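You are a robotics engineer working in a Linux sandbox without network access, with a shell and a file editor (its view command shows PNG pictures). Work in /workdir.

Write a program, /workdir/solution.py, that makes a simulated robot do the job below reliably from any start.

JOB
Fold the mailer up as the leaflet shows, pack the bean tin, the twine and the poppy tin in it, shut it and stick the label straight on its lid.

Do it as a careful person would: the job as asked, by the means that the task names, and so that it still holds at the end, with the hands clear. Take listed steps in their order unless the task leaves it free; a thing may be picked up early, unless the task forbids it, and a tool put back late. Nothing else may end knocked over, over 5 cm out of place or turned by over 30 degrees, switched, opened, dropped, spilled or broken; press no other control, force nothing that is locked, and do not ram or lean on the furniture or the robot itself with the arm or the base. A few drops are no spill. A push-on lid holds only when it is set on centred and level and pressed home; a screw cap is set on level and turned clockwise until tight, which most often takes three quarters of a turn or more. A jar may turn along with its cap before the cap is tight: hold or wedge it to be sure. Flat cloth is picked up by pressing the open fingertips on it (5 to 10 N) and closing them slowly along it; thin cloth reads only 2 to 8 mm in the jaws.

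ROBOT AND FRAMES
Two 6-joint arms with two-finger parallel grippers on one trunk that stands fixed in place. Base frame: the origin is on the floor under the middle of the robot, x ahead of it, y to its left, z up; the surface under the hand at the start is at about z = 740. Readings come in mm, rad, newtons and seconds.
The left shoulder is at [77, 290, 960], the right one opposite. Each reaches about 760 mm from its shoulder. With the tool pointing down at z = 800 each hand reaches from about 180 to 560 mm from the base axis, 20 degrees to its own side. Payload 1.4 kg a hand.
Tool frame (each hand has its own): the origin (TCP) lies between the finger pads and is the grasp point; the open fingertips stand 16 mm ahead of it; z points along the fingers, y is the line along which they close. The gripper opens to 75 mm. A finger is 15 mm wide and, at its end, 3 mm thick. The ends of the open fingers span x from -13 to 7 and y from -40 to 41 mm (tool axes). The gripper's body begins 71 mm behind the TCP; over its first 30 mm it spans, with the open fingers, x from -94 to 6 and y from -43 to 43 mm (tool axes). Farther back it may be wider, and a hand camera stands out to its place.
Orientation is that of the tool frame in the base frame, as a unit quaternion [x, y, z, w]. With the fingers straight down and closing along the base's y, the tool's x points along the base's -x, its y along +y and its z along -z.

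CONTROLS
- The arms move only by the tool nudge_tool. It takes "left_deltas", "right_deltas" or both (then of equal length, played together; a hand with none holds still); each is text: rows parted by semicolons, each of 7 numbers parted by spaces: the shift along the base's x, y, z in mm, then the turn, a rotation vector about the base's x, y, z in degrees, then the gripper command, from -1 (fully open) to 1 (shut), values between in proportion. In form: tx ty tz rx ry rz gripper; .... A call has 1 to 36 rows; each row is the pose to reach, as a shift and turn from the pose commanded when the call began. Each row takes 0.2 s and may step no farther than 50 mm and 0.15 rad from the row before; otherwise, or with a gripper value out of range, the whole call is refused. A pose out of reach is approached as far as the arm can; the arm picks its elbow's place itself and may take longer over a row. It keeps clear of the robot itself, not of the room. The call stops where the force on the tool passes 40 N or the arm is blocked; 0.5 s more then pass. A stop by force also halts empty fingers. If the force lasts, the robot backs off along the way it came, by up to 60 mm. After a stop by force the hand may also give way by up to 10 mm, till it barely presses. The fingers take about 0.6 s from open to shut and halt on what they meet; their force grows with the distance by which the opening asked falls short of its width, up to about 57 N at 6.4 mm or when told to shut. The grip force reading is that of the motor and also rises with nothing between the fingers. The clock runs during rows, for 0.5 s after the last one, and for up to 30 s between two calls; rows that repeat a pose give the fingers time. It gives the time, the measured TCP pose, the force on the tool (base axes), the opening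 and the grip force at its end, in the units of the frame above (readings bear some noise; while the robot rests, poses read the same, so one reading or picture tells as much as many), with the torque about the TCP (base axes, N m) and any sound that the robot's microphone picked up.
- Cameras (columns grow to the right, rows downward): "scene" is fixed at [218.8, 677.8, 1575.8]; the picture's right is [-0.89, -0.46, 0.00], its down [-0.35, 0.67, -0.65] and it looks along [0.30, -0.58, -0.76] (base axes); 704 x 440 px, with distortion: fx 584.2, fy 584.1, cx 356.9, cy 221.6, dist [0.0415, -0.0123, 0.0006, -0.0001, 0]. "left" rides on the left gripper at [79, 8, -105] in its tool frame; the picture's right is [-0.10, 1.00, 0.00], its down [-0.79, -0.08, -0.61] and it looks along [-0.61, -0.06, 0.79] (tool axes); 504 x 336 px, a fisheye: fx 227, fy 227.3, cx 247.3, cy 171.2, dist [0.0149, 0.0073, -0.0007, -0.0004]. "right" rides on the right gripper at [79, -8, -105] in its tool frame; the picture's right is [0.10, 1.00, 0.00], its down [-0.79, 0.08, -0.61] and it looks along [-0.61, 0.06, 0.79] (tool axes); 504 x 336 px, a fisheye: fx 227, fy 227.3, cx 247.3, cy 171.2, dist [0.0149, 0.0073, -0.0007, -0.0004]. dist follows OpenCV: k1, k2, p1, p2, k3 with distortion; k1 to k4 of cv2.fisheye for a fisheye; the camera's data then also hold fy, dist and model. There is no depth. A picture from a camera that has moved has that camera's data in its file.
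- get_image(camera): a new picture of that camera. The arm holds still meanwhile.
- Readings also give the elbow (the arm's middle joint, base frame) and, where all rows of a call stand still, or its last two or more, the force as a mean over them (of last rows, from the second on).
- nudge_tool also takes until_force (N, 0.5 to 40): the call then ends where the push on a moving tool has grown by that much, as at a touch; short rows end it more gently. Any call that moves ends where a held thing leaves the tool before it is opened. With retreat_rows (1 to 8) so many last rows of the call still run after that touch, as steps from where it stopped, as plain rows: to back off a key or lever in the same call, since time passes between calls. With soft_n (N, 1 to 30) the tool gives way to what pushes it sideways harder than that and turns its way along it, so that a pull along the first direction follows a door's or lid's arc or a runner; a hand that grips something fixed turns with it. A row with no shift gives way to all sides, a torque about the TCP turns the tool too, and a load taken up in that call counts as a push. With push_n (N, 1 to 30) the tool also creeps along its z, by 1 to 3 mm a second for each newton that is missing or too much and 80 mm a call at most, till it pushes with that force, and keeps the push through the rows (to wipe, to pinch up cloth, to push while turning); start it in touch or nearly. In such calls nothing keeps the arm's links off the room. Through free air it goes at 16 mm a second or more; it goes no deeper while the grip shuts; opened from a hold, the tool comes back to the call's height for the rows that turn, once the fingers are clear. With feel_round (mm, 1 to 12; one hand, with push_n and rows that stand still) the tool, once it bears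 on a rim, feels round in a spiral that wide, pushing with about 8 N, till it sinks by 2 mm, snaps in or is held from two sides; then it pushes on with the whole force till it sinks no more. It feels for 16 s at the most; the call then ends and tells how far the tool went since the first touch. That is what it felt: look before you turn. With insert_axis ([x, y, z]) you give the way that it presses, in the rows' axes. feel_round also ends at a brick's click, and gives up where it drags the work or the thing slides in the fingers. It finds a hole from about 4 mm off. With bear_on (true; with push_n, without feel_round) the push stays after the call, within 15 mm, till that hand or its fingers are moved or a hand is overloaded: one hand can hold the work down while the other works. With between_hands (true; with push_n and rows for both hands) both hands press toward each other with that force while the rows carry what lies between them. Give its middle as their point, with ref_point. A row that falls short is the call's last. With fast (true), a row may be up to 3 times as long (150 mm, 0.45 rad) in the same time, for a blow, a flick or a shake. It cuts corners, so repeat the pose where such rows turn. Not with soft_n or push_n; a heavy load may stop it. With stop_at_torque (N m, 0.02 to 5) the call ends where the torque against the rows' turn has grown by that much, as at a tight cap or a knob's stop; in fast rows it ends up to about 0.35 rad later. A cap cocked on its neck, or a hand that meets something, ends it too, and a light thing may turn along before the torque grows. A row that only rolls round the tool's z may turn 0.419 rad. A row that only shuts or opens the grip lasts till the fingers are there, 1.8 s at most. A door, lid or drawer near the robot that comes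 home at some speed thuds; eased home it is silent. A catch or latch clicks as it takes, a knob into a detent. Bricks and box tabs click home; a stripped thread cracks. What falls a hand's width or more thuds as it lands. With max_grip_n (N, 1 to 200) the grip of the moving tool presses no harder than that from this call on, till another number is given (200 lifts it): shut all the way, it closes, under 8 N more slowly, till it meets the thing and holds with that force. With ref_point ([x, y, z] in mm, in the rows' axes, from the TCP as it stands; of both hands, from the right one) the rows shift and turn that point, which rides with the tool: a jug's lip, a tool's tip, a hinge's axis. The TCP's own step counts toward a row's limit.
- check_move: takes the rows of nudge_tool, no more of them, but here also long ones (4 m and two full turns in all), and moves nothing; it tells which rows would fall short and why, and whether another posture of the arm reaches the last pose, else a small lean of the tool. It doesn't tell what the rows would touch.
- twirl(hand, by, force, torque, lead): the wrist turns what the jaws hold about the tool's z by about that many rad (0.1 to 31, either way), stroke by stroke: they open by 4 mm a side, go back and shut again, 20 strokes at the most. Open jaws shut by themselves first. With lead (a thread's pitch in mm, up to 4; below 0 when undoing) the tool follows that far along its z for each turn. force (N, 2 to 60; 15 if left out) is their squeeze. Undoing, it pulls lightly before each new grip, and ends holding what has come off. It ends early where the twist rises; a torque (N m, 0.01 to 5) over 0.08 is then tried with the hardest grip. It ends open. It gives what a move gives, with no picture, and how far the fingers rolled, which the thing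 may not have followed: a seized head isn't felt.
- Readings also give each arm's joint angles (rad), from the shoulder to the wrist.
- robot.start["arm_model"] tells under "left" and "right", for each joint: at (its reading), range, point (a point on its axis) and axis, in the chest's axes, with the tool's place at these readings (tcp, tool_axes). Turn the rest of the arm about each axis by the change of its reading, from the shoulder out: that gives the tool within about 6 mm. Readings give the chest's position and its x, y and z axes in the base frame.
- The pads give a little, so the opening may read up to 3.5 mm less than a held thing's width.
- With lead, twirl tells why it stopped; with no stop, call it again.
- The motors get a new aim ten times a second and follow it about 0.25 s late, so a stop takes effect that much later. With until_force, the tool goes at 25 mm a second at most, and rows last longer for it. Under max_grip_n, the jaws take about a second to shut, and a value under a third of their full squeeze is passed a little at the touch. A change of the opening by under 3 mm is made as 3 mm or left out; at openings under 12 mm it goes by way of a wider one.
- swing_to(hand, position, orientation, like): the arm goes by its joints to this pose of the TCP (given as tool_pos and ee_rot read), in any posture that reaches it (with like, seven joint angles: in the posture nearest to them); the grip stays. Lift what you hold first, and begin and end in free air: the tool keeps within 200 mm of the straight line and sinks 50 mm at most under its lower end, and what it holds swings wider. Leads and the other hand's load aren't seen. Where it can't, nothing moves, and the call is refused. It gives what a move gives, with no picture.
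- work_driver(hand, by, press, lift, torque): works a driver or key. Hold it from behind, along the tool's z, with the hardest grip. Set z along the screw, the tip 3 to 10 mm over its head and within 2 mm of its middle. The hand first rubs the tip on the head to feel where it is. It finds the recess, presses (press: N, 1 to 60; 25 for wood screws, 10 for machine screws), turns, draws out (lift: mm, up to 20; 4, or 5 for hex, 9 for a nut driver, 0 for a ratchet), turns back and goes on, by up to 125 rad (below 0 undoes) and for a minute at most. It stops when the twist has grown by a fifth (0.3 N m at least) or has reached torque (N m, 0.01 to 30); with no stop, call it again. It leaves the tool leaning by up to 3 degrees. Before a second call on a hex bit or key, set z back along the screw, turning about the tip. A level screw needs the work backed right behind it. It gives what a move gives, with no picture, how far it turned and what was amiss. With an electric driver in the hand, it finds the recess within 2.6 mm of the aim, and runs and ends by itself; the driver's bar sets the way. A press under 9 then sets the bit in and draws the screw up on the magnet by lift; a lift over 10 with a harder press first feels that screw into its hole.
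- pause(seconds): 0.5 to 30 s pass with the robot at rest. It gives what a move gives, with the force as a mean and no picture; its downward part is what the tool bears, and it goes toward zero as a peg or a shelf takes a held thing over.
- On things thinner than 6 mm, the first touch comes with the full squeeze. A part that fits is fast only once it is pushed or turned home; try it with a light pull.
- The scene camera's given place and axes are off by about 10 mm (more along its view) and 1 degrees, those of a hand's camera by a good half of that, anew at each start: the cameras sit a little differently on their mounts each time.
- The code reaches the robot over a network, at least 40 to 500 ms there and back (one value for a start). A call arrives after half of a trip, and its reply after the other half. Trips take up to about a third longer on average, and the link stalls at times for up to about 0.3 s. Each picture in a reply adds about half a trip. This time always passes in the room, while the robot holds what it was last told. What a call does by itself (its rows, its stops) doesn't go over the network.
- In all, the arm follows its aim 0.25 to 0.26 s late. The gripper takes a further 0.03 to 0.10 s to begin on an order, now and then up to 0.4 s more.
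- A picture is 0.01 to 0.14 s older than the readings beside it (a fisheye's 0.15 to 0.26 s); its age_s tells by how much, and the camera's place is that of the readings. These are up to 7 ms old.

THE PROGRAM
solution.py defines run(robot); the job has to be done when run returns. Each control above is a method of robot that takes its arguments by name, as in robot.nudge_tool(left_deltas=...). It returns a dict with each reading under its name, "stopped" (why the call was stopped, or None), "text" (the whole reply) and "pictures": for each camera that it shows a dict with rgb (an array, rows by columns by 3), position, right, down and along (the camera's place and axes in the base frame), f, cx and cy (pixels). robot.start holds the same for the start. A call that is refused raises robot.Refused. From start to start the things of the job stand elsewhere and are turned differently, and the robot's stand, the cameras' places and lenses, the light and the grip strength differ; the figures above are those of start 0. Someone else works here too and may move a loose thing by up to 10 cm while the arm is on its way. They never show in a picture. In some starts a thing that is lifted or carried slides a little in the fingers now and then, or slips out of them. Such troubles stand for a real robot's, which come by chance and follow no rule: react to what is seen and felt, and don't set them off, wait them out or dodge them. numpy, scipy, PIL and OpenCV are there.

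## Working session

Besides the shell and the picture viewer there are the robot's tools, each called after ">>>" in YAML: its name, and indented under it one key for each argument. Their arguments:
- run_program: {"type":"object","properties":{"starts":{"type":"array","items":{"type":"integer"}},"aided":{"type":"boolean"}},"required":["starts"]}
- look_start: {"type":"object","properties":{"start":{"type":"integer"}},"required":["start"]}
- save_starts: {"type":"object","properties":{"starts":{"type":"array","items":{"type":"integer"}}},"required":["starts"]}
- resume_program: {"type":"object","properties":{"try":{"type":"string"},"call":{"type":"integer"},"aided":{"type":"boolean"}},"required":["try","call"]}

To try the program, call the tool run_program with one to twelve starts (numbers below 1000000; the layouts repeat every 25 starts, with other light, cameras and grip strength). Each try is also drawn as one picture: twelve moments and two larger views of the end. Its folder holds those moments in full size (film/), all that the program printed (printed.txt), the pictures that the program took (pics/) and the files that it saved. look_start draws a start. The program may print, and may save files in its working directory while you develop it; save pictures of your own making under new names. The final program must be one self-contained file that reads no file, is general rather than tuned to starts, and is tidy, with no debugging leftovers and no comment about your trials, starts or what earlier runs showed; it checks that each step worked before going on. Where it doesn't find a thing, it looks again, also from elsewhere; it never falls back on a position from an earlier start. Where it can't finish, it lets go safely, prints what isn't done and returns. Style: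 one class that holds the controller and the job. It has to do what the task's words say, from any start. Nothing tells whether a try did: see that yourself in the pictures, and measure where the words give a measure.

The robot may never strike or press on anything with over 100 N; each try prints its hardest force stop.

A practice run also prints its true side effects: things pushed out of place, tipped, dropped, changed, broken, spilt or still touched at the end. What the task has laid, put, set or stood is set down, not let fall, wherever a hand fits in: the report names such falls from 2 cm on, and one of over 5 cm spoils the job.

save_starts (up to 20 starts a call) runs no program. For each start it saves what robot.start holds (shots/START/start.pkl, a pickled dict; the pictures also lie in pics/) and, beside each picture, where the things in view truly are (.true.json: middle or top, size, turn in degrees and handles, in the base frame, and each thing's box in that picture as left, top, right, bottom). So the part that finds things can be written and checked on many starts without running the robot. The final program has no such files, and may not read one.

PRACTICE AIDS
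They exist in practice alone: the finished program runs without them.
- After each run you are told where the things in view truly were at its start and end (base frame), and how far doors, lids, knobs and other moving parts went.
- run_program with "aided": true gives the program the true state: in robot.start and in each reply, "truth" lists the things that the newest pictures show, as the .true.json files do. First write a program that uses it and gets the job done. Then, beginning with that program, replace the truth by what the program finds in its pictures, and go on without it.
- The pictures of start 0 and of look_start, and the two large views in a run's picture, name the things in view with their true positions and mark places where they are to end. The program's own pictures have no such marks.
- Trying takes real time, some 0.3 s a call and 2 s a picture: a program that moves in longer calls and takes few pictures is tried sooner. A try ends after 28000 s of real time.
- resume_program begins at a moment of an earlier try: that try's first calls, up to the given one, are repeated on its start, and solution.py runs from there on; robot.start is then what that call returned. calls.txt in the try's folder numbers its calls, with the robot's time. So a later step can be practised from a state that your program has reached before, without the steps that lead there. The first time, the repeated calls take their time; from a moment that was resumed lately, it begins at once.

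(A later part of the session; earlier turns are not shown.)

>>> run_program:
  starts: [0,1,4,5,6,9,10,11]
  aided: true

```text
start 0: the program ran to its end; ended at 1531 s after 688 calls; force stops 0; side effects: none; picture: runs/094_start0/film.png
truly, at the start (base frame, mm): mailer middle [453.0, 92.0, 741.0], turned -62.0 degrees; bean tin middle [424.0, -198.0, 748.0], turned 145.0 degrees; mailer inside top [456.0, 94.0, 743.0], turned -62.0 degrees; twine middle [483.0, -294.0, 749.0], turned -147.0 degrees; poppy tin middle [308.0, -147.0, 748.0], turned -114.0 degrees; label middle [602.0, 398.0, 815.0], turned -117.0 degrees; mailer left front ear middle [309.0, 154.0, 741.0], turned to -0.0 degrees (shut 90.0, open 0.0); mailer front wall middle [367.0, 46.0, 741.0], turned to 0.0 degrees (shut 90.0, open 0.0); mailer left outer wall middle [389.0, 211.0, 741.0], turned to 0.0 degrees (shut 90.0, open 0.0); mailer left wall top middle [370.0, 246.0, 741.0], turned to 0.0 degrees (shut 90.0, open 0.0); mailer left inner wall middle [351.0, 281.0, 741.0], turned to 0.0 degrees (shut 90.0, open 0.0); mailer left back ear middle [480.0, 246.0, 741.0], turned to 0.0 degrees (shut 90.0, open 0.0); mailer right front ear middle [426.0, -62.0, 741.0], turned to -0.0 degrees (shut 90.0, open 0.0); mailer back wall middle [539.0, 139.0, 741.0], turned to -0.0 degrees (shut 90.0, open 0.0); mailer right outer wall middle [517.0, -27.0, 741.0], turned to 0.0 degrees (shut 90.0, open 0.0); mailer right wall top middle [536.0, -62.0, 741.0], turned to 0.0 degrees (shut 90.0, open 0.0)
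truly, at the end (base frame, mm): label middle [458.0, -47.0, 814.0], turned -125.0 degrees; mailer right wall top middle [413.0, -124.0, 815.0], turned to 80.9 degrees (shut 90.0, open 0.0); mailer right outer wall middle [411.0, -127.0, 778.0], turned to 89.7 degrees (shut 90.0, open 0.0); mailer right inner wall middle [415.0, -121.0, 780.0], turned to 98.5 degrees (shut 90.0, open 0.0); mailer lid middle [466.0, -45.0, 812.0], turned to 91.1 degrees (shut 90.0, open 0.0); mailer front wall middle [414.0, -10.0, 778.0], turned to 89.3 degrees (shut 90.0, open 0.0); mailer back wall middle [517.0, -78.0, 778.0], turned to 91.0 degrees (shut 90.0, open 0.0); mailer left wall top middle [519.0, 34.0, 815.0], turned to 80.9 degrees (shut 90.0, open 0.0); mailer left lid wing middle [515.0, 26.0, 785.0], turned to 92.0 degrees (shut 90.0, open 0.0); mailer left inner wall middle [517.0, 31.0, 780.0], turned to 98.5 degrees (shut 90.0, open 0.0); new foam ring middle [365.0, 700.0, 754.0], turned 0.0 degrees; mailer left outer wall middle [521.0, 37.0, 778.0], turned to 89.7 degrees (shut 90.0, open 0.0); scrap tray middle [525.0, 590.0, 752.0], turned -90.0 degrees; label feeder middle [636.0, 381.0, 777.0], turned -117.0 degrees
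truly, parts that move: mailer left front ear turns from 90 (shut) to 0 (open) degrees: -0 at the start, -0 to 156.1 on the way, 89.6 at the end; mailer front wall turns from 90 (shut) to 0 (open) degrees: 0 at the start, 0 to 128.6 on the way, 89.3 at the end; mailer left outer wall turns from 90 (shut) to 0 (open) degrees: 0 at the start, -0.9 to 90.3 on the way, 89.7 at the end; mailer left wall top turns from 90 (shut) to 0 (open) degrees: 0 at the start, -5.3 to 98.4 on the way, 80.9 at the end; mailer left inner wall turns from 90 (shut) to 0 (open) degrees: 0 at the start, 0 to 109.6 on the way, 98.5 at the end; mailer left back ear turns from 90 (shut) to 0 (open) degrees: 0 at the start, -21.9 to 167.7 on the way, 89.6 at the end; mailer right front ear turns from 90 (shut) to 0 (open) degrees: -0 at the start, -0 to 155.3 on the way, 89.6 at the end; mailer back wall turns from 90 (shut) to 0 (open) degrees: -0 at the start, -0.3 to 152.7 on the way, 91 at the end

start 1: the program ran to its end; ended at 1530 s after 654 calls; force stops 0; side effects: none; picture: runs/094_start1/film.png
truly, at the start (base frame, mm): mailer middle [372.0, -52.0, 741.0], turned -90.0 degrees; bean tin middle [578.0, -306.0, 748.0], turned -135.0 degrees; mailer inside top [376.0, -52.0, 743.0], turned -90.0 degrees; twine middle [727.0, -370.0, 749.0], turned 165.0 degrees; poppy tin middle [491.0, -406.0, 748.0], turned 135.0 degrees; label middle [456.0, 309.0, 815.0], turned -59.0 degrees; mailer left front ear middle [276.0, 71.0, 741.0], turned to -0.0 degrees (shut 90.0, open 0.0); mailer front wall middle [275.0, -52.0, 741.0], turned to 0.0 degrees (shut 90.0, open 0.0); mailer left outer wall middle [373.0, 83.0, 741.0], turned to 0.0 degrees (shut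 90.0, open 0.0); mailer left wall top middle [373.0, 123.0, 741.0], turned to 0.0 degrees (shut 90.0, open 0.0); mailer left inner wall middle [373.0, 162.0, 741.0], turned to 0.0 degrees (shut 90.0, open 0.0); mailer left back ear middle [469.0, 70.0, 741.0], turned to 0.0 degrees (shut 90.0, open 0.0); mailer right front ear middle [275.0, -175.0, 741.0], turned to -0.0 degrees (shut 90.0, open 0.0); mailer back wall middle [470.0, -53.0, 741.0], turned to -0.0 degrees (shut 90.0, open 0.0); mailer right outer wall middle [372.0, -187.0, 741.0], turned to 0.0 degrees (shut 90.0, open 0.0); mailer right wall top middle [372.0, -227.0, 741.0], turned to 0.0 degrees (shut 90.0, open 0.0)
truly, at the end (base frame, mm): label middle [374.0, -37.0, 814.0], turned -95.0 degrees; mailer right wall top middle [364.0, -133.0, 815.0], turned to 80.8 degrees (shut 90.0, open 0.0); mailer right outer wall middle [364.0, -136.0, 778.0], turned to 89.7 degrees (shut 90.0, open 0.0); mailer right inner wall middle [364.0, -129.0, 780.0], turned to 98.6 degrees (shut 90.0, open 0.0); mailer lid middle [373.0, -38.0, 812.0], turned to 91.2 degrees (shut 90.0, open 0.0); mailer front wall middle [311.0, -33.0, 778.0], turned to 89.3 degrees (shut 90.0, open 0.0); new foam ring middle [365.0, 600.0, 754.0], turned 0.0 degrees; label feeder middle [488.0, 328.0, 777.0], turned -59.0 degrees; mailer left wall top middle [381.0, 57.0, 815.0], turned to 79.8 degrees (shut 90.0, open 0.0); scrap tray middle [525.0, 490.0, 752.0], turned -90.0 degrees; mailer left inner wall middle [380.0, 53.0, 780.0], turned to 99.6 degrees (shut 90.0, open 0.0); mailer left outer wall middle [381.0, 60.0, 778.0], turned to 89.7 degrees (shut 90.0, open 0.0)
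truly, parts that move: mailer left front ear turns from 90 (shut) to 0 (open) degrees: -0 at the start, -0 to 156.9 on the way, 89.6 at the end; mailer front wall turns from 90 (shut) to 0 (open) degrees: 0 at the start, 0 to 124.2 on the way, 89.3 at the end; mailer left outer wall turns from 90 (shut) to 0 (open) degrees: 0 at the start, -1 to 90.4 on the way, 89.7 at the end; mailer left wall top turns from 90 (shut) to 0 (open) degrees: 0 at the start, -5.4 to 98.4 on the way, 79.8 at the end; mailer left inner wall turns from 90 (shut) to 0 (open) degrees: 0 at the start, 0 to 106.3 on the way, 99.6 at the end; mailer left back ear turns from 90 (shut) to 0 (open) degrees: 0 at the start, -31.5 to 171.9 on the way, 89.6 at the end; mailer right front ear turns from 90 (shut) to 0 (open) degrees: -0 at the start, -0 to 156.9 on the way, 89.6 at the end; mailer back wall turns from 90 (shut) to 0 (open) degrees: -0 at the start, -0 to 149.8 on the way, 91 at the end

start 4: the program ran to its end; ended at 1340 s after 660 calls; force stops 0; side effects: none; picture: runs/094_start4/film.png
truly, at the start (base frame, mm): mailer middle [422.0, 27.0, 741.0], turned -65.0 degrees; bean tin middle [358.0, -352.0, 748.0], turned -23.0 degrees; mailer inside top [426.0, 28.0, 743.0], turned -65.0 degrees; twine middle [626.0, -138.0, 749.0], turned -171.0 degrees; poppy tin middle [384.0, -229.0, 748.0], turned -84.0 degrees; label middle [385.0, 418.0, 815.0], turned -122.0 degrees; mailer left front ear middle [283.0, 97.0, 741.0], turned to -0.0 degrees (shut 90.0, open 0.0); mailer left outer wall middle [366.0, 149.0, 741.0], turned to 0.0 degrees (shut 90.0, open 0.0); mailer left wall top middle [349.0, 185.0, 741.0], turned to 0.0 degrees (shut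 90.0, open 0.0); mailer left inner wall middle [332.0, 221.0, 741.0], turned to 0.0 degrees (shut 90.0, open 0.0); mailer front wall middle [333.0, -14.0, 741.0], turned to 0.0 degrees (shut 90.0, open 0.0); mailer left back ear middle [459.0, 179.0, 741.0], turned to 0.0 degrees (shut 90.0, open 0.0); mailer right front ear middle [386.0, -125.0, 741.0], turned to -0.0 degrees (shut 90.0, open 0.0); mailer back wall middle [511.0, 68.0, 741.0], turned to -0.0 degrees (shut 90.0, open 0.0); mailer left lid wing middle [551.0, 212.0, 741.0], turned to 0.0 degrees (shut 90.0, open 0.0); mailer right outer wall middle [479.0, -96.0, 741.0], turned to -0.0 degrees (shut 90.0, open 0.0)
truly, at the end (base frame, mm): label middle [452.0, -74.0, 814.0], turned -118.0 degrees; mailer right wall top middle [414.0, -153.0, 815.0], turned to 81.0 degrees (shut 90.0, open 0.0); mailer right outer wall middle [412.0, -156.0, 778.0], turned to 89.7 degrees (shut 90.0, open 0.0); mailer right inner wall middle [415.0, -150.0, 780.0], turned to 98.4 degrees (shut 90.0, open 0.0); label feeder middle [417.0, 398.0, 777.0], turned -122.0 degrees; mailer lid middle [458.0, -69.0, 812.0], turned to 91.2 degrees (shut 90.0, open 0.0); mailer front wall middle [403.0, -40.0, 778.0], turned to 89.3 degrees (shut 90.0, open 0.0); mailer left wall top middle [502.0, 16.0, 815.0], turned to 81.1 degrees (shut 90.0, open 0.0); mailer left inner wall middle [500.0, 12.0, 780.0], turned to 98.2 degrees (shut 90.0, open 0.0); new foam ring middle [365.0, 700.0, 754.0], turned 0.0 degrees; mailer left outer wall middle [503.0, 19.0, 778.0], turned to 89.7 degrees (shut 90.0, open 0.0); scrap tray middle [525.0, 590.0, 752.0], turned -90.0 degrees
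truly, parts that move: mailer left front ear turns from 90 (shut) to 0 (open) degrees: -0 at the start, -0 to 155.8 on the way, 89.6 at the end; mailer left outer wall turns from 90 (shut) to 0 (open) degrees: 0 at the start, -0.9 to 90.4 on the way, 89.7 at the end; mailer left wall top turns from 90 (shut) to 0 (open) degrees: 0 at the start, -5.3 to 98.4 on the way, 81.1 at the end; mailer left inner wall turns from 90 (shut) to 0 (open) degrees: 0 at the start, 0 to 107.5 on the way, 98.2 at the end; mailer front wall turns from 90 (shut) to 0 (open) degrees: 0 at the start, 0 to 129.9 on the way, 89.3 at the end; mailer left back ear turns from 90 (shut) to 0 (open) degrees: 0 at the start, -18.6 to 166.8 on the way, 89.6 at the end; mailer right front ear turns from 90 (shut) to 0 (open) degrees: -0 at the start, -0 to 156.3 on the way, 89.6 at the end; mailer back wall turns from 90 (shut) to 0 (open) degrees: -0 at the start, -0 to 151.9 on the way, 91 at the end

start 5: the program ran to its end; ended at 2010 s after 893 calls; force stops 0; side effects: none; picture: runs/094_start5/film.png
truly, at the start (base frame, mm): mailer middle [338.0, 90.0, 741.0], turned -72.0 degrees; bean tin middle [409.0, -267.0, 748.0], turned -84.0 degrees; mailer inside top [342.0, 91.0, 743.0], turned -72.0 degrees; twine middle [505.0, -284.0, 749.0], turned -120.0 degrees; poppy tin middle [306.0, -339.0, 748.0], turned 155.0 degrees; label middle [563.0, 354.0, 815.0], turned -117.0 degrees; mailer right inner wall middle [404.0, -114.0, 741.0], turned to 0.0 degrees (shut 90.0, open 0.0); mailer front wall middle [245.0, 59.0, 741.0], turned to 0.0 degrees (shut 90.0, open 0.0); mailer right wall top middle [392.0, -77.0, 741.0], turned to 0.0 degrees (shut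 90.0, open 0.0); mailer left outer wall middle [296.0, 218.0, 741.0], turned to 0.0 degrees (shut 90.0, open 0.0); mailer back wall middle [431.0, 120.0, 741.0], turned to -0.0 degrees (shut 90.0, open 0.0); mailer left front ear middle [208.0, 176.0, 741.0], turned to -0.0 degrees (shut 90.0, open 0.0); mailer right outer wall middle [380.0, -39.0, 741.0], turned to 0.0 degrees (shut 90.0, open 0.0); mailer right front ear middle [284.0, -57.0, 741.0], turned to -0.0 degrees (shut 90.0, open 0.0); mailer left back ear middle [392.0, 236.0, 741.0], turned to 0.0 degrees (shut 90.0, open 0.0); mailer left wall top middle [284.0, 256.0, 741.0], turned to 0.0 degrees (shut 90.0, open 0.0)
truly, at the end (base frame, mm): mailer middle [668.0, -19.0, 741.0], turned -91.0 degrees; bean tin middle [686.0, -56.0, 751.0], turned -90.0 degrees; mailer inside top [672.0, -19.0, 743.0], turned -91.0 degrees; twine middle [634.0, -54.0, 752.0], turned -136.0 degrees; poppy tin middle [647.0, 39.0, 751.0], turned 179.0 degrees; label middle [563.0, 354.0, 815.0], turned -117.0 degrees; mailer left lid wing middle [664.0, 67.0, 825.0], turned to 93.1 degrees (shut 90.0, open 0.0); mailer left wall top middle [669.0, 76.0, 815.0], turned to 80.4 degrees (shut 90.0, open 0.0); mailer left outer wall middle [669.0, 80.0, 778.0], turned to 89.7 degrees (shut 90.0, open 0.0); mailer left inner wall middle [669.0, 72.0, 780.0], turned to 98.9 degrees (shut 90.0, open 0.0); label feeder middle [597.0, 338.0, 777.0], turned -117.0 degrees; mailer tuck flap middle [599.0, -18.0, 865.0], turned to 63.0 degrees (shut 90.0, open 0.0); mailer lid middle [678.0, -19.0, 848.0], turned to 55.3 degrees (shut 90.0, open 0.0); mailer front wall middle [607.0, -18.0, 778.0], turned to 90.9 degrees (shut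 90.0, open 0.0); leaflet middle [834.0, 40.0, 873.0], turned -90.0 degrees; mailer right lid wing middle [661.0, -106.0, 825.0], turned to 88.9 degrees (shut 90.0, open 0.0)
truly, parts that move: mailer right inner wall turns from 90 (shut) to 0 (open) degrees: 0 at the start, 0 to 114.9 on the way, 98.9 at the end; mailer front wall turns from 90 (shut) to 0 (open) degrees: 0 at the start, 0 to 129.6 on the way, 90.9 at the end; mailer right wall top turns from 90 (shut) to 0 (open) degrees: 0 at the start, -0.8 to 98.1 on the way, 80.4 at the end; mailer left outer wall turns from 90 (shut) to 0 (open) degrees: 0 at the start, -1.1 to 90.3 on the way, 89.7 at the end; mailer back wall turns from 90 (shut) to 0 (open) degrees: -0 at the start, -0 to 153.3 on the way, 89.7 at the end; mailer left front ear turns from 90 (shut) to 0 (open) degrees: -0 at the start, -0 to 157.2 on the way, 89.6 at the end; mailer right outer wall turns from 90 (shut) to 0 (open) degrees: 0 at the start, 0 to 90.4 on the way, 89.7 at the end; mailer right front ear turns from 90 (shut) to 0 (open) degrees: -0 at the start, -0 to 156.8 on the way, 89.6 at the end
Setback in shutting the lid: the lid does not stay shut.
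Setback in shutting the lid: the lid does not stay shut.
Not done: shutting the lid, laying the label, pressing the label on.

start 6: the program ran to its end; ended at 1741 s after 858 calls; force stops 0; side effects: none; picture: runs/094_start6/film.png
truly, at the start (base frame, mm): mailer middle [394.0, -23.0, 741.0], turned -72.0 degrees; bean tin middle [582.0, -199.0, 748.0], turned 139.0 degrees; mailer inside top [398.0, -21.0, 743.0], turned -72.0 degrees; twine middle [496.0, -333.0, 749.0], turned -149.0 degrees; poppy tin middle [727.0, -262.0, 748.0], turned -112.0 degrees; label middle [597.0, 300.0, 815.0], turned -78.0 degrees; mailer left inner wall middle [326.0, 180.0, 741.0], turned to 0.0 degrees (shut 90.0, open 0.0); new foam ring middle [365.0, 700.0, 754.0], turned 0.0 degrees; scrap tray middle [525.0, 590.0, 752.0], turned -90.0 degrees; mailer left wall top middle [339.0, 143.0, 741.0], turned to 0.0 degrees (shut 90.0, open 0.0); mailer left outer wall middle [351.0, 105.0, 741.0], turned to 0.0 degrees (shut 90.0, open 0.0); mailer left back ear middle [447.0, 124.0, 741.0], turned to 0.0 degrees (shut 90.0, open 0.0); label feeder middle [634.0, 308.0, 777.0], turned -78.0 degrees; mailer left front ear middle [264.0, 63.0, 741.0], turned to -0.0 degrees (shut 90.0, open 0.0); mailer left lid wing middle [542.0, 147.0, 741.0], turned to 0.0 degrees (shut 90.0, open 0.0); mailer right front ear middle [341.0, -170.0, 741.0], turned to -0.0 degrees (shut 90.0, open 0.0)
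truly, at the end (base frame, mm): mailer middle [701.0, -15.0, 741.0], turned -83.0 degrees; bean tin middle [724.0, -54.0, 751.0], turned -84.0 degrees; mailer inside top [705.0, -15.0, 743.0], turned -83.0 degrees; twine middle [673.0, -58.0, 752.0], turned 156.0 degrees; label middle [597.0, 300.0, 815.0], turned -78.0 degrees; mailer left lid wing middle [691.0, 70.0, 841.0], turned to 92.6 degrees (shut 90.0, open 0.0); mailer left wall top middle [688.0, 79.0, 815.0], turned to 80.1 degrees (shut 90.0, open 0.0); mailer tuck flap middle [654.0, -21.0, 888.0], turned to 75.9 degrees (shut 90.0, open 0.0); label feeder middle [634.0, 308.0, 777.0], turned -78.0 degrees; mailer left outer wall middle [688.0, 83.0, 778.0], turned to 89.7 degrees (shut 90.0, open 0.0); mailer left inner wall middle [689.0, 75.0, 780.0], turned to 99.3 degrees (shut 90.0, open 0.0); mailer lid middle [723.0, -12.0, 859.0], turned to 42.3 degrees (shut 90.0, open 0.0); mailer front wall middle [640.0, -23.0, 778.0], turned to 90.6 degrees (shut 90.0, open 0.0); mailer back wall middle [762.0, -7.0, 778.0], turned to 89.4 degrees (shut 90.0, open 0.0); mailer right lid wing middle [714.0, -102.0, 841.0], turned to 88.3 degrees (shut 90.0, open 0.0); mailer right wall top middle [713.0, -110.0, 815.0], turned to 86.1 degrees (shut 90.0, open 0.0)
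truly, parts that move: mailer left inner wall turns from 90 (shut) to 0 (open) degrees: 0 at the start, 0 to 115.3 on the way, 99.3 at the end; mailer left wall top turns from 90 (shut) to 0 (open) degrees: 0 at the start, -5.4 to 98.3 on the way, 80.1 at the end; mailer left outer wall turns from 90 (shut) to 0 (open) degrees: 0 at the start, -1 to 90.3 on the way, 89.7 at the end; mailer left back ear turns from 90 (shut) to 0 (open) degrees: 0 at the start, -20.7 to 165.9 on the way, 89.6 at the end; mailer left front ear turns from 90 (shut) to 0 (open) degrees: -0 at the start, -0 to 156.2 on the way, 89.6 at the end; mailer left lid wing turns from 90 (shut) to 0 (open) degrees: 0 at the start, -0.2 to 172 on the way, 92.6 at the end; mailer right front ear turns from 90 (shut) to 0 (open) degrees: -0 at the start, -0 to 155.4 on the way, 89.6 at the end; mailer front wall turns from 90 (shut) to 0 (open) degrees: 0 at the start, 0 to 131.1 on the way, 90.6 at the end
Setback in shutting the lid: the lid does not stay shut.
Setback in shutting the lid: the lid does not stay shut.
Not done: shutting the lid, laying the label, pressing the label on.

start 9: the program ran to its end; ended at 1453 s after 625 calls; force stops 0; side effects: none; picture: runs/094_start9/film.png
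truly, at the start (base frame, mm): mailer middle [331.0, -93.0, 741.0], turned -76.0 degrees; bean tin middle [367.0, -428.0, 748.0], turned -147.0 degrees; mailer inside top [335.0, -92.0, 743.0], turned -76.0 degrees; twine middle [591.0, -384.0, 749.0], turned 123.0 degrees; poppy tin middle [536.0, -279.0, 748.0], turned -65.0 degrees; label middle [303.0, 336.0, 815.0], turned -123.0 degrees; mailer left outer wall middle [299.0, 38.0, 741.0], turned to 0.0 degrees (shut 90.0, open 0.0); mailer left wall top middle [289.0, 77.0, 741.0], turned to 0.0 degrees (shut 90.0, open 0.0); mailer left front ear middle [208.0, 3.0, 741.0], turned to -0.0 degrees (shut 90.0, open 0.0); mailer right inner wall middle [383.0, -301.0, 741.0], turned to 0.0 degrees (shut 90.0, open 0.0); mailer left inner wall middle [280.0, 115.0, 741.0], turned to 0.0 degrees (shut 90.0, open 0.0); mailer right wall top middle [374.0, -263.0, 741.0], turned to 0.0 degrees (shut 90.0, open 0.0); mailer right front ear middle [267.0, -235.0, 741.0], turned to -0.0 degrees (shut 90.0, open 0.0); mailer left back ear middle [396.0, 49.0, 741.0], turned to 0.0 degrees (shut 90.0, open 0.0); mailer right outer wall middle [364.0, -224.0, 741.0], turned to -0.0 degrees (shut 90.0, open 0.0); mailer front wall middle [237.0, -117.0, 741.0], turned to 0.0 degrees (shut 90.0, open 0.0)
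truly, at the end (base frame, mm): label middle [440.0, -83.0, 814.0], turned -116.0 degrees; mailer right wall top middle [405.0, -160.0, 815.0], turned to 81.1 degrees (shut 90.0, open 0.0); mailer right outer wall middle [404.0, -163.0, 778.0], turned to 89.7 degrees (shut 90.0, open 0.0); mailer right inner wall middle [406.0, -157.0, 780.0], turned to 98.3 degrees (shut 90.0, open 0.0); label feeder middle [338.0, 316.0, 777.0], turned -121.0 degrees; mailer lid middle [444.0, -74.0, 812.0], turned to 91.2 degrees (shut 90.0, open 0.0); mailer front wall middle [388.0, -48.0, 778.0], turned to 89.3 degrees (shut 90.0, open 0.0); new foam ring middle [315.0, 600.0, 754.0], turned 0.0 degrees; scrap tray middle [475.0, 490.0, 752.0], turned -90.0 degrees; mailer left wall top middle [484.0, 13.0, 815.0], turned to 81.2 degrees (shut 90.0, open 0.0); mailer left inner wall middle [482.0, 10.0, 780.0], turned to 98.2 degrees (shut 90.0, open 0.0); mailer left outer wall middle [485.0, 16.0, 778.0], turned to 89.7 degrees (shut 90.0, open 0.0); clogged foam ring middle [575.0, 610.0, 754.0], turned 0.0 degrees; cat fountain bowl middle [445.0, 750.0, 789.0], turned -90.0 degrees
truly, parts that move: mailer left outer wall turns from 90 (shut) to 0 (open) degrees: 0 at the start, -1 to 90.4 on the way, 89.7 at the end; mailer left wall top turns from 90 (shut) to 0 (open) degrees: 0 at the start, -5.4 to 98.4 on the way, 81.2 at the end; mailer left front ear turns from 90 (shut) to 0 (open) degrees: -0 at the start, -0 to 157.3 on the way, 89.6 at the end; mailer right inner wall turns from 90 (shut) to 0 (open) degrees: 0 at the start, 0 to 114.8 on the way, 98.3 at the end; mailer left inner wall turns from 90 (shut) to 0 (open) degrees: 0 at the start, 0 to 111.3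 on the way, 98.2 at the end; mailer right wall top turns from 90 (shut) to 0 (open) degrees: 0 at the start, -0.6 to 98.4 on the way, 81.1 at the end; mailer right front ear turns from 90 (shut) to 0 (open) degrees: -0 at the start, -0 to 157.5 on the way, 89.6 at the end; mailer left back ear turns from 90 (shut) to 0 (open) degrees: 0 at the start, -20.5 to 170.9 on the way, 89.6 at the end

start 10: the program ran to its end; ended at 1287 s after 651 calls; force stops 0; side effects: none; picture: runs/094_start10/film.png
truly, at the start (base frame, mm): mailer middle [423.0, 41.0, 741.0], turned -91.0 degrees; bean tin middle [364.0, -299.0, 748.0], turned -119.0 degrees; mailer inside top [427.0, 41.0, 743.0], turned -91.0 degrees; twine middle [490.0, -283.0, 749.0], turned 148.0 degrees; poppy tin middle [539.0, -181.0, 748.0], turned -108.0 degrees; label middle [574.0, 404.0, 815.0], turned -80.0 degrees; mailer right inner wall middle [420.0, -173.0, 741.0], turned to 0.0 degrees (shut 90.0, open 0.0); mailer right wall top middle [421.0, -134.0, 741.0], turned to 0.0 degrees (shut 90.0, open 0.0); mailer right outer wall middle [421.0, -94.0, 741.0], turned to 0.0 degrees (shut 90.0, open 0.0); mailer front wall middle [325.0, 42.0, 741.0], turned to 0.0 degrees (shut 90.0, open 0.0); mailer right front ear middle [325.0, -81.0, 741.0], turned to -0.0 degrees (shut 90.0, open 0.0); mailer left front ear middle [327.0, 165.0, 741.0], turned to -0.0 degrees (shut 90.0, open 0.0); mailer right back ear middle [518.0, -83.0, 741.0], turned to 0.0 degrees (shut 90.0, open 0.0); mailer left outer wall middle [424.0, 176.0, 741.0], turned to 0.0 degrees (shut 90.0, open 0.0); mailer left wall top middle [425.0, 216.0, 741.0], turned to 0.0 degrees (shut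 90.0, open 0.0); mailer left inner wall middle [425.0, 255.0, 741.0], turned to 0.0 degrees (shut 90.0, open 0.0)
truly, at the end (base frame, mm): label middle [353.0, -25.0, 824.0], turned -93.0 degrees; mailer right wall top middle [354.0, -114.0, 815.0], turned to 79.9 degrees (shut 90.0, open 0.0); mailer right lid wing middle [352.0, -107.0, 794.0], turned to 89.1 degrees (shut 90.0, open 0.0); mailer right outer wall middle [354.0, -118.0, 778.0], turned to 89.7 degrees (shut 90.0, open 0.0); mailer lid middle [358.0, -19.0, 821.0], turned to 82.5 degrees (shut 90.0, open 0.0); mailer tuck flap middle [299.0, -17.0, 795.0], turned to 96.4 degrees (shut 90.0, open 0.0); mailer front wall middle [296.0, -17.0, 778.0], turned to 89.3 degrees (shut 90.0, open 0.0); mailer left wall top middle [360.0, 76.0, 815.0], turned to 80.1 degrees (shut 90.0, open 0.0); mailer left lid wing middle [358.0, 67.0, 794.0], turned to 92.4 degrees (shut 90.0, open 0.0); mailer left outer wall middle [360.0, 79.0, 778.0], turned to 89.7 degrees (shut 90.0, open 0.0); new foam ring middle [415.0, 700.0, 754.0], turned 0.0 degrees; label feeder middle [604.0, 409.0, 777.0], turned -75.0 degrees; scrap tray middle [575.0, 590.0, 752.0], turned -90.0 degrees
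truly, parts that move: mailer right inner wall turns from 90 (shut) to 0 (open) degrees: 0 at the start, 0 to 109.7 on the way, 99.4 at the end; mailer right wall top turns from 90 (shut) to 0 (open) degrees: 0 at the start, -0.7 to 97.7 on the way, 79.9 at the end; mailer right outer wall turns from 90 (shut) to 0 (open) degrees: 0 at the start, 0 to 90.4 on the way, 89.7 at the end; mailer front wall turns from 90 (shut) to 0 (open) degrees: 0 at the start, -2.4 to 129.2 on the way, 89.3 at the end; mailer right front ear turns from 90 (shut) to 0 (open) degrees: -0 at the start, -0 to 157.1 on the way, 89.6 at the end; mailer left front ear turns from 90 (shut) to 0 (open) degrees: -0 at the start, -0 to 155.6 on the way, 89.6 at the end; mailer right back ear turns from 90 (shut) to 0 (open) degrees: 0 at the start, -32.6 to 155.1 on the way, 89.6 at the end; mailer left outer wall turns from 90 (shut) to 0 (open) degrees: 0 at the start, -1 to 90.3 on the way, 89.7 at the end

start 11: the program ran to its end; ended at 783 s after 425 calls; force stops 0; side effects: none; picture: runs/094_start11/film.png
truly, at the start (base frame, mm): mailer middle [330.0, 120.0, 741.0], turned -91.0 degrees; bean tin middle [442.0, -225.0, 748.0], turned 56.0 degrees; mailer inside top [334.0, 120.0, 743.0], turned -91.0 degrees; twine middle [644.0, -142.0, 749.0], turned -88.0 degrees; poppy tin middle [444.0, -93.0, 748.0], turned -2.0 degrees; label middle [480.0, 467.0, 815.0], turned -75.0 degrees; mailer front wall middle [232.0, 121.0, 741.0], turned to 0.0 degrees (shut 90.0, open 0.0); mailer left front ear middle [235.0, 244.0, 741.0], turned to -0.0 degrees (shut 90.0, open 0.0); mailer left outer wall middle [332.0, 255.0, 741.0], turned to 0.0 degrees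 (shut 90.0, open 0.0); mailer left wall top middle [332.0, 295.0, 741.0], turned to 0.0 degrees (shut 90.0, open 0.0); mailer back wall middle [428.0, 119.0, 741.0], turned to -0.0 degrees (shut 90.0, open 0.0); mailer left back ear middle [428.0, 241.0, 741.0], turned to 0.0 degrees (shut 90.0, open 0.0); mailer right front ear middle [231.0, -1.0, 741.0], turned to -0.0 degrees (shut 90.0, open 0.0); mailer right outer wall middle [328.0, -15.0, 741.0], turned to 0.0 degrees (shut 90.0, open 0.0); mailer left inner wall middle [333.0, 334.0, 741.0], turned to 0.0 degrees (shut 90.0, open 0.0); mailer right back ear middle [425.0, -4.0, 741.0], turned to 0.0 degrees (shut 90.0, open 0.0)
truly, at the end (base frame, mm): mailer middle [362.0, 14.0, 742.0], turned -88.0 degrees; bean tin middle [572.0, -310.0, 748.0], turned 0.0 degrees; mailer inside top [366.0, 14.0, 743.0], turned -88.0 degrees; twine middle [498.0, -309.0, 749.0], turned -103.0 degrees; poppy tin middle [569.0, -236.0, 748.0], turned 1.0 degrees; label middle [480.0, 467.0, 815.0], turned -75.0 degrees; mailer left outer wall middle [357.0, 149.0, 742.0], turned to 0.1 degrees (shut 90.0, open 0.0); mailer left front ear middle [263.0, 133.0, 753.0], turned to 0.0 degrees (shut 90.0, open 0.0); mailer front wall middle [266.0, 11.0, 753.0], turned to 17.2 degrees (shut 90.0, open 0.0); mailer left wall top middle [356.0, 189.0, 742.0], turned to -0.9 degrees (shut 90.0, open 0.0); mailer left inner wall middle [355.0, 225.0, 755.0], turned to 22.1 degrees (shut 90.0, open 0.0); mailer left back ear middle [453.0, 139.0, 752.0], turned to 0.0 degrees (shut 90.0, open 0.0); mailer back wall middle [458.0, 17.0, 753.0], turned to 18.3 degrees (shut 90.0, open 0.0); mailer right front ear middle [271.0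, -112.0, 753.0], turned to 0.0 degrees (shut 90.0, open 0.0); mailer left lid wing middle [546.0, 134.0, 782.0], turned to 0.0 degrees (shut 90.0, open 0.0); mailer right outer wall middle [366.0, -121.0, 742.0], turned to 0.2 degrees (shut 90.0, open 0.0)
truly, parts that move: mailer front wall turns from 90 (shut) to 0 (open) degrees: 0 at the start, 0 to 46 on the way, 17.2 at the end; mailer left front ear turns from 90 (shut) to 0 (open) degrees: -0 at the start, -0 to -0 on the way, 0 at the end; mailer left outer wall turns from 90 (shut) to 0 (open) degrees: 0 at the start, 0 to 0.2 on the way, 0.1 at the end; mailer left wall top turns from 90 (shut) to 0 (open) degrees: 0 at the start, -1 to 0.3 on the way, -0.9 at the end; mailer back wall turns from 90 (shut) to 0 (open) degrees: -0 at the start, -0 to 61.5 on the way, 18.3 at the end; mailer left back ear turns from 90 (shut) to 0 (open) degrees: 0 at the start, 0 to 0 on the way, 0 at the end; mailer right front ear turns from 90 (shut) to 0 (open) degrees: -0 at the start, -0 to -0 on the way, 0 at the end; mailer right outer wall turns from 90 (shut) to 0 (open) degrees: 0 at the start, 0 to 0.4 on the way, 0.2 at the end
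Setback in breaking the creases: it found no way there; nothing moved.
Setback in breaking the creases: it found no way there; nothing moved.
Not done: breaking the creases, the front wall, the back wall, the ears, the right wall, the left wall, packing, the wings, shutting the lid, laying the label, pressing the label on.
```

```bash
cd /workdir; ls; ls src; ls runs | tail -20
```

```text
dev
pics
runs
shots
solution.py
src
start0
dry.py
hooks.py
job.py
mk.sh
mkprobe.py
off.py
p1_math.py
p2_vision.py
p3_control.py
p3a_tables.py
p4_see.py
p5_goods.py
p6_fold.py
p7_pack.py
p8_label.py
p9_end.py
pr.py
redo.py
show.sh
sub.py
t1.py
x1.py
x2.py
x3.py
x4.py
x5.py
x6.py
x7.py
085_start0
086_start0
087_start2
087_start3
087_start7
087_start8
088_start8
089_start8
090_start8
091_start8
092_start2
093_start2
094_start0
094_start1
094_start10
094_start11
094_start4
094_start5
094_start6
094_start9
```

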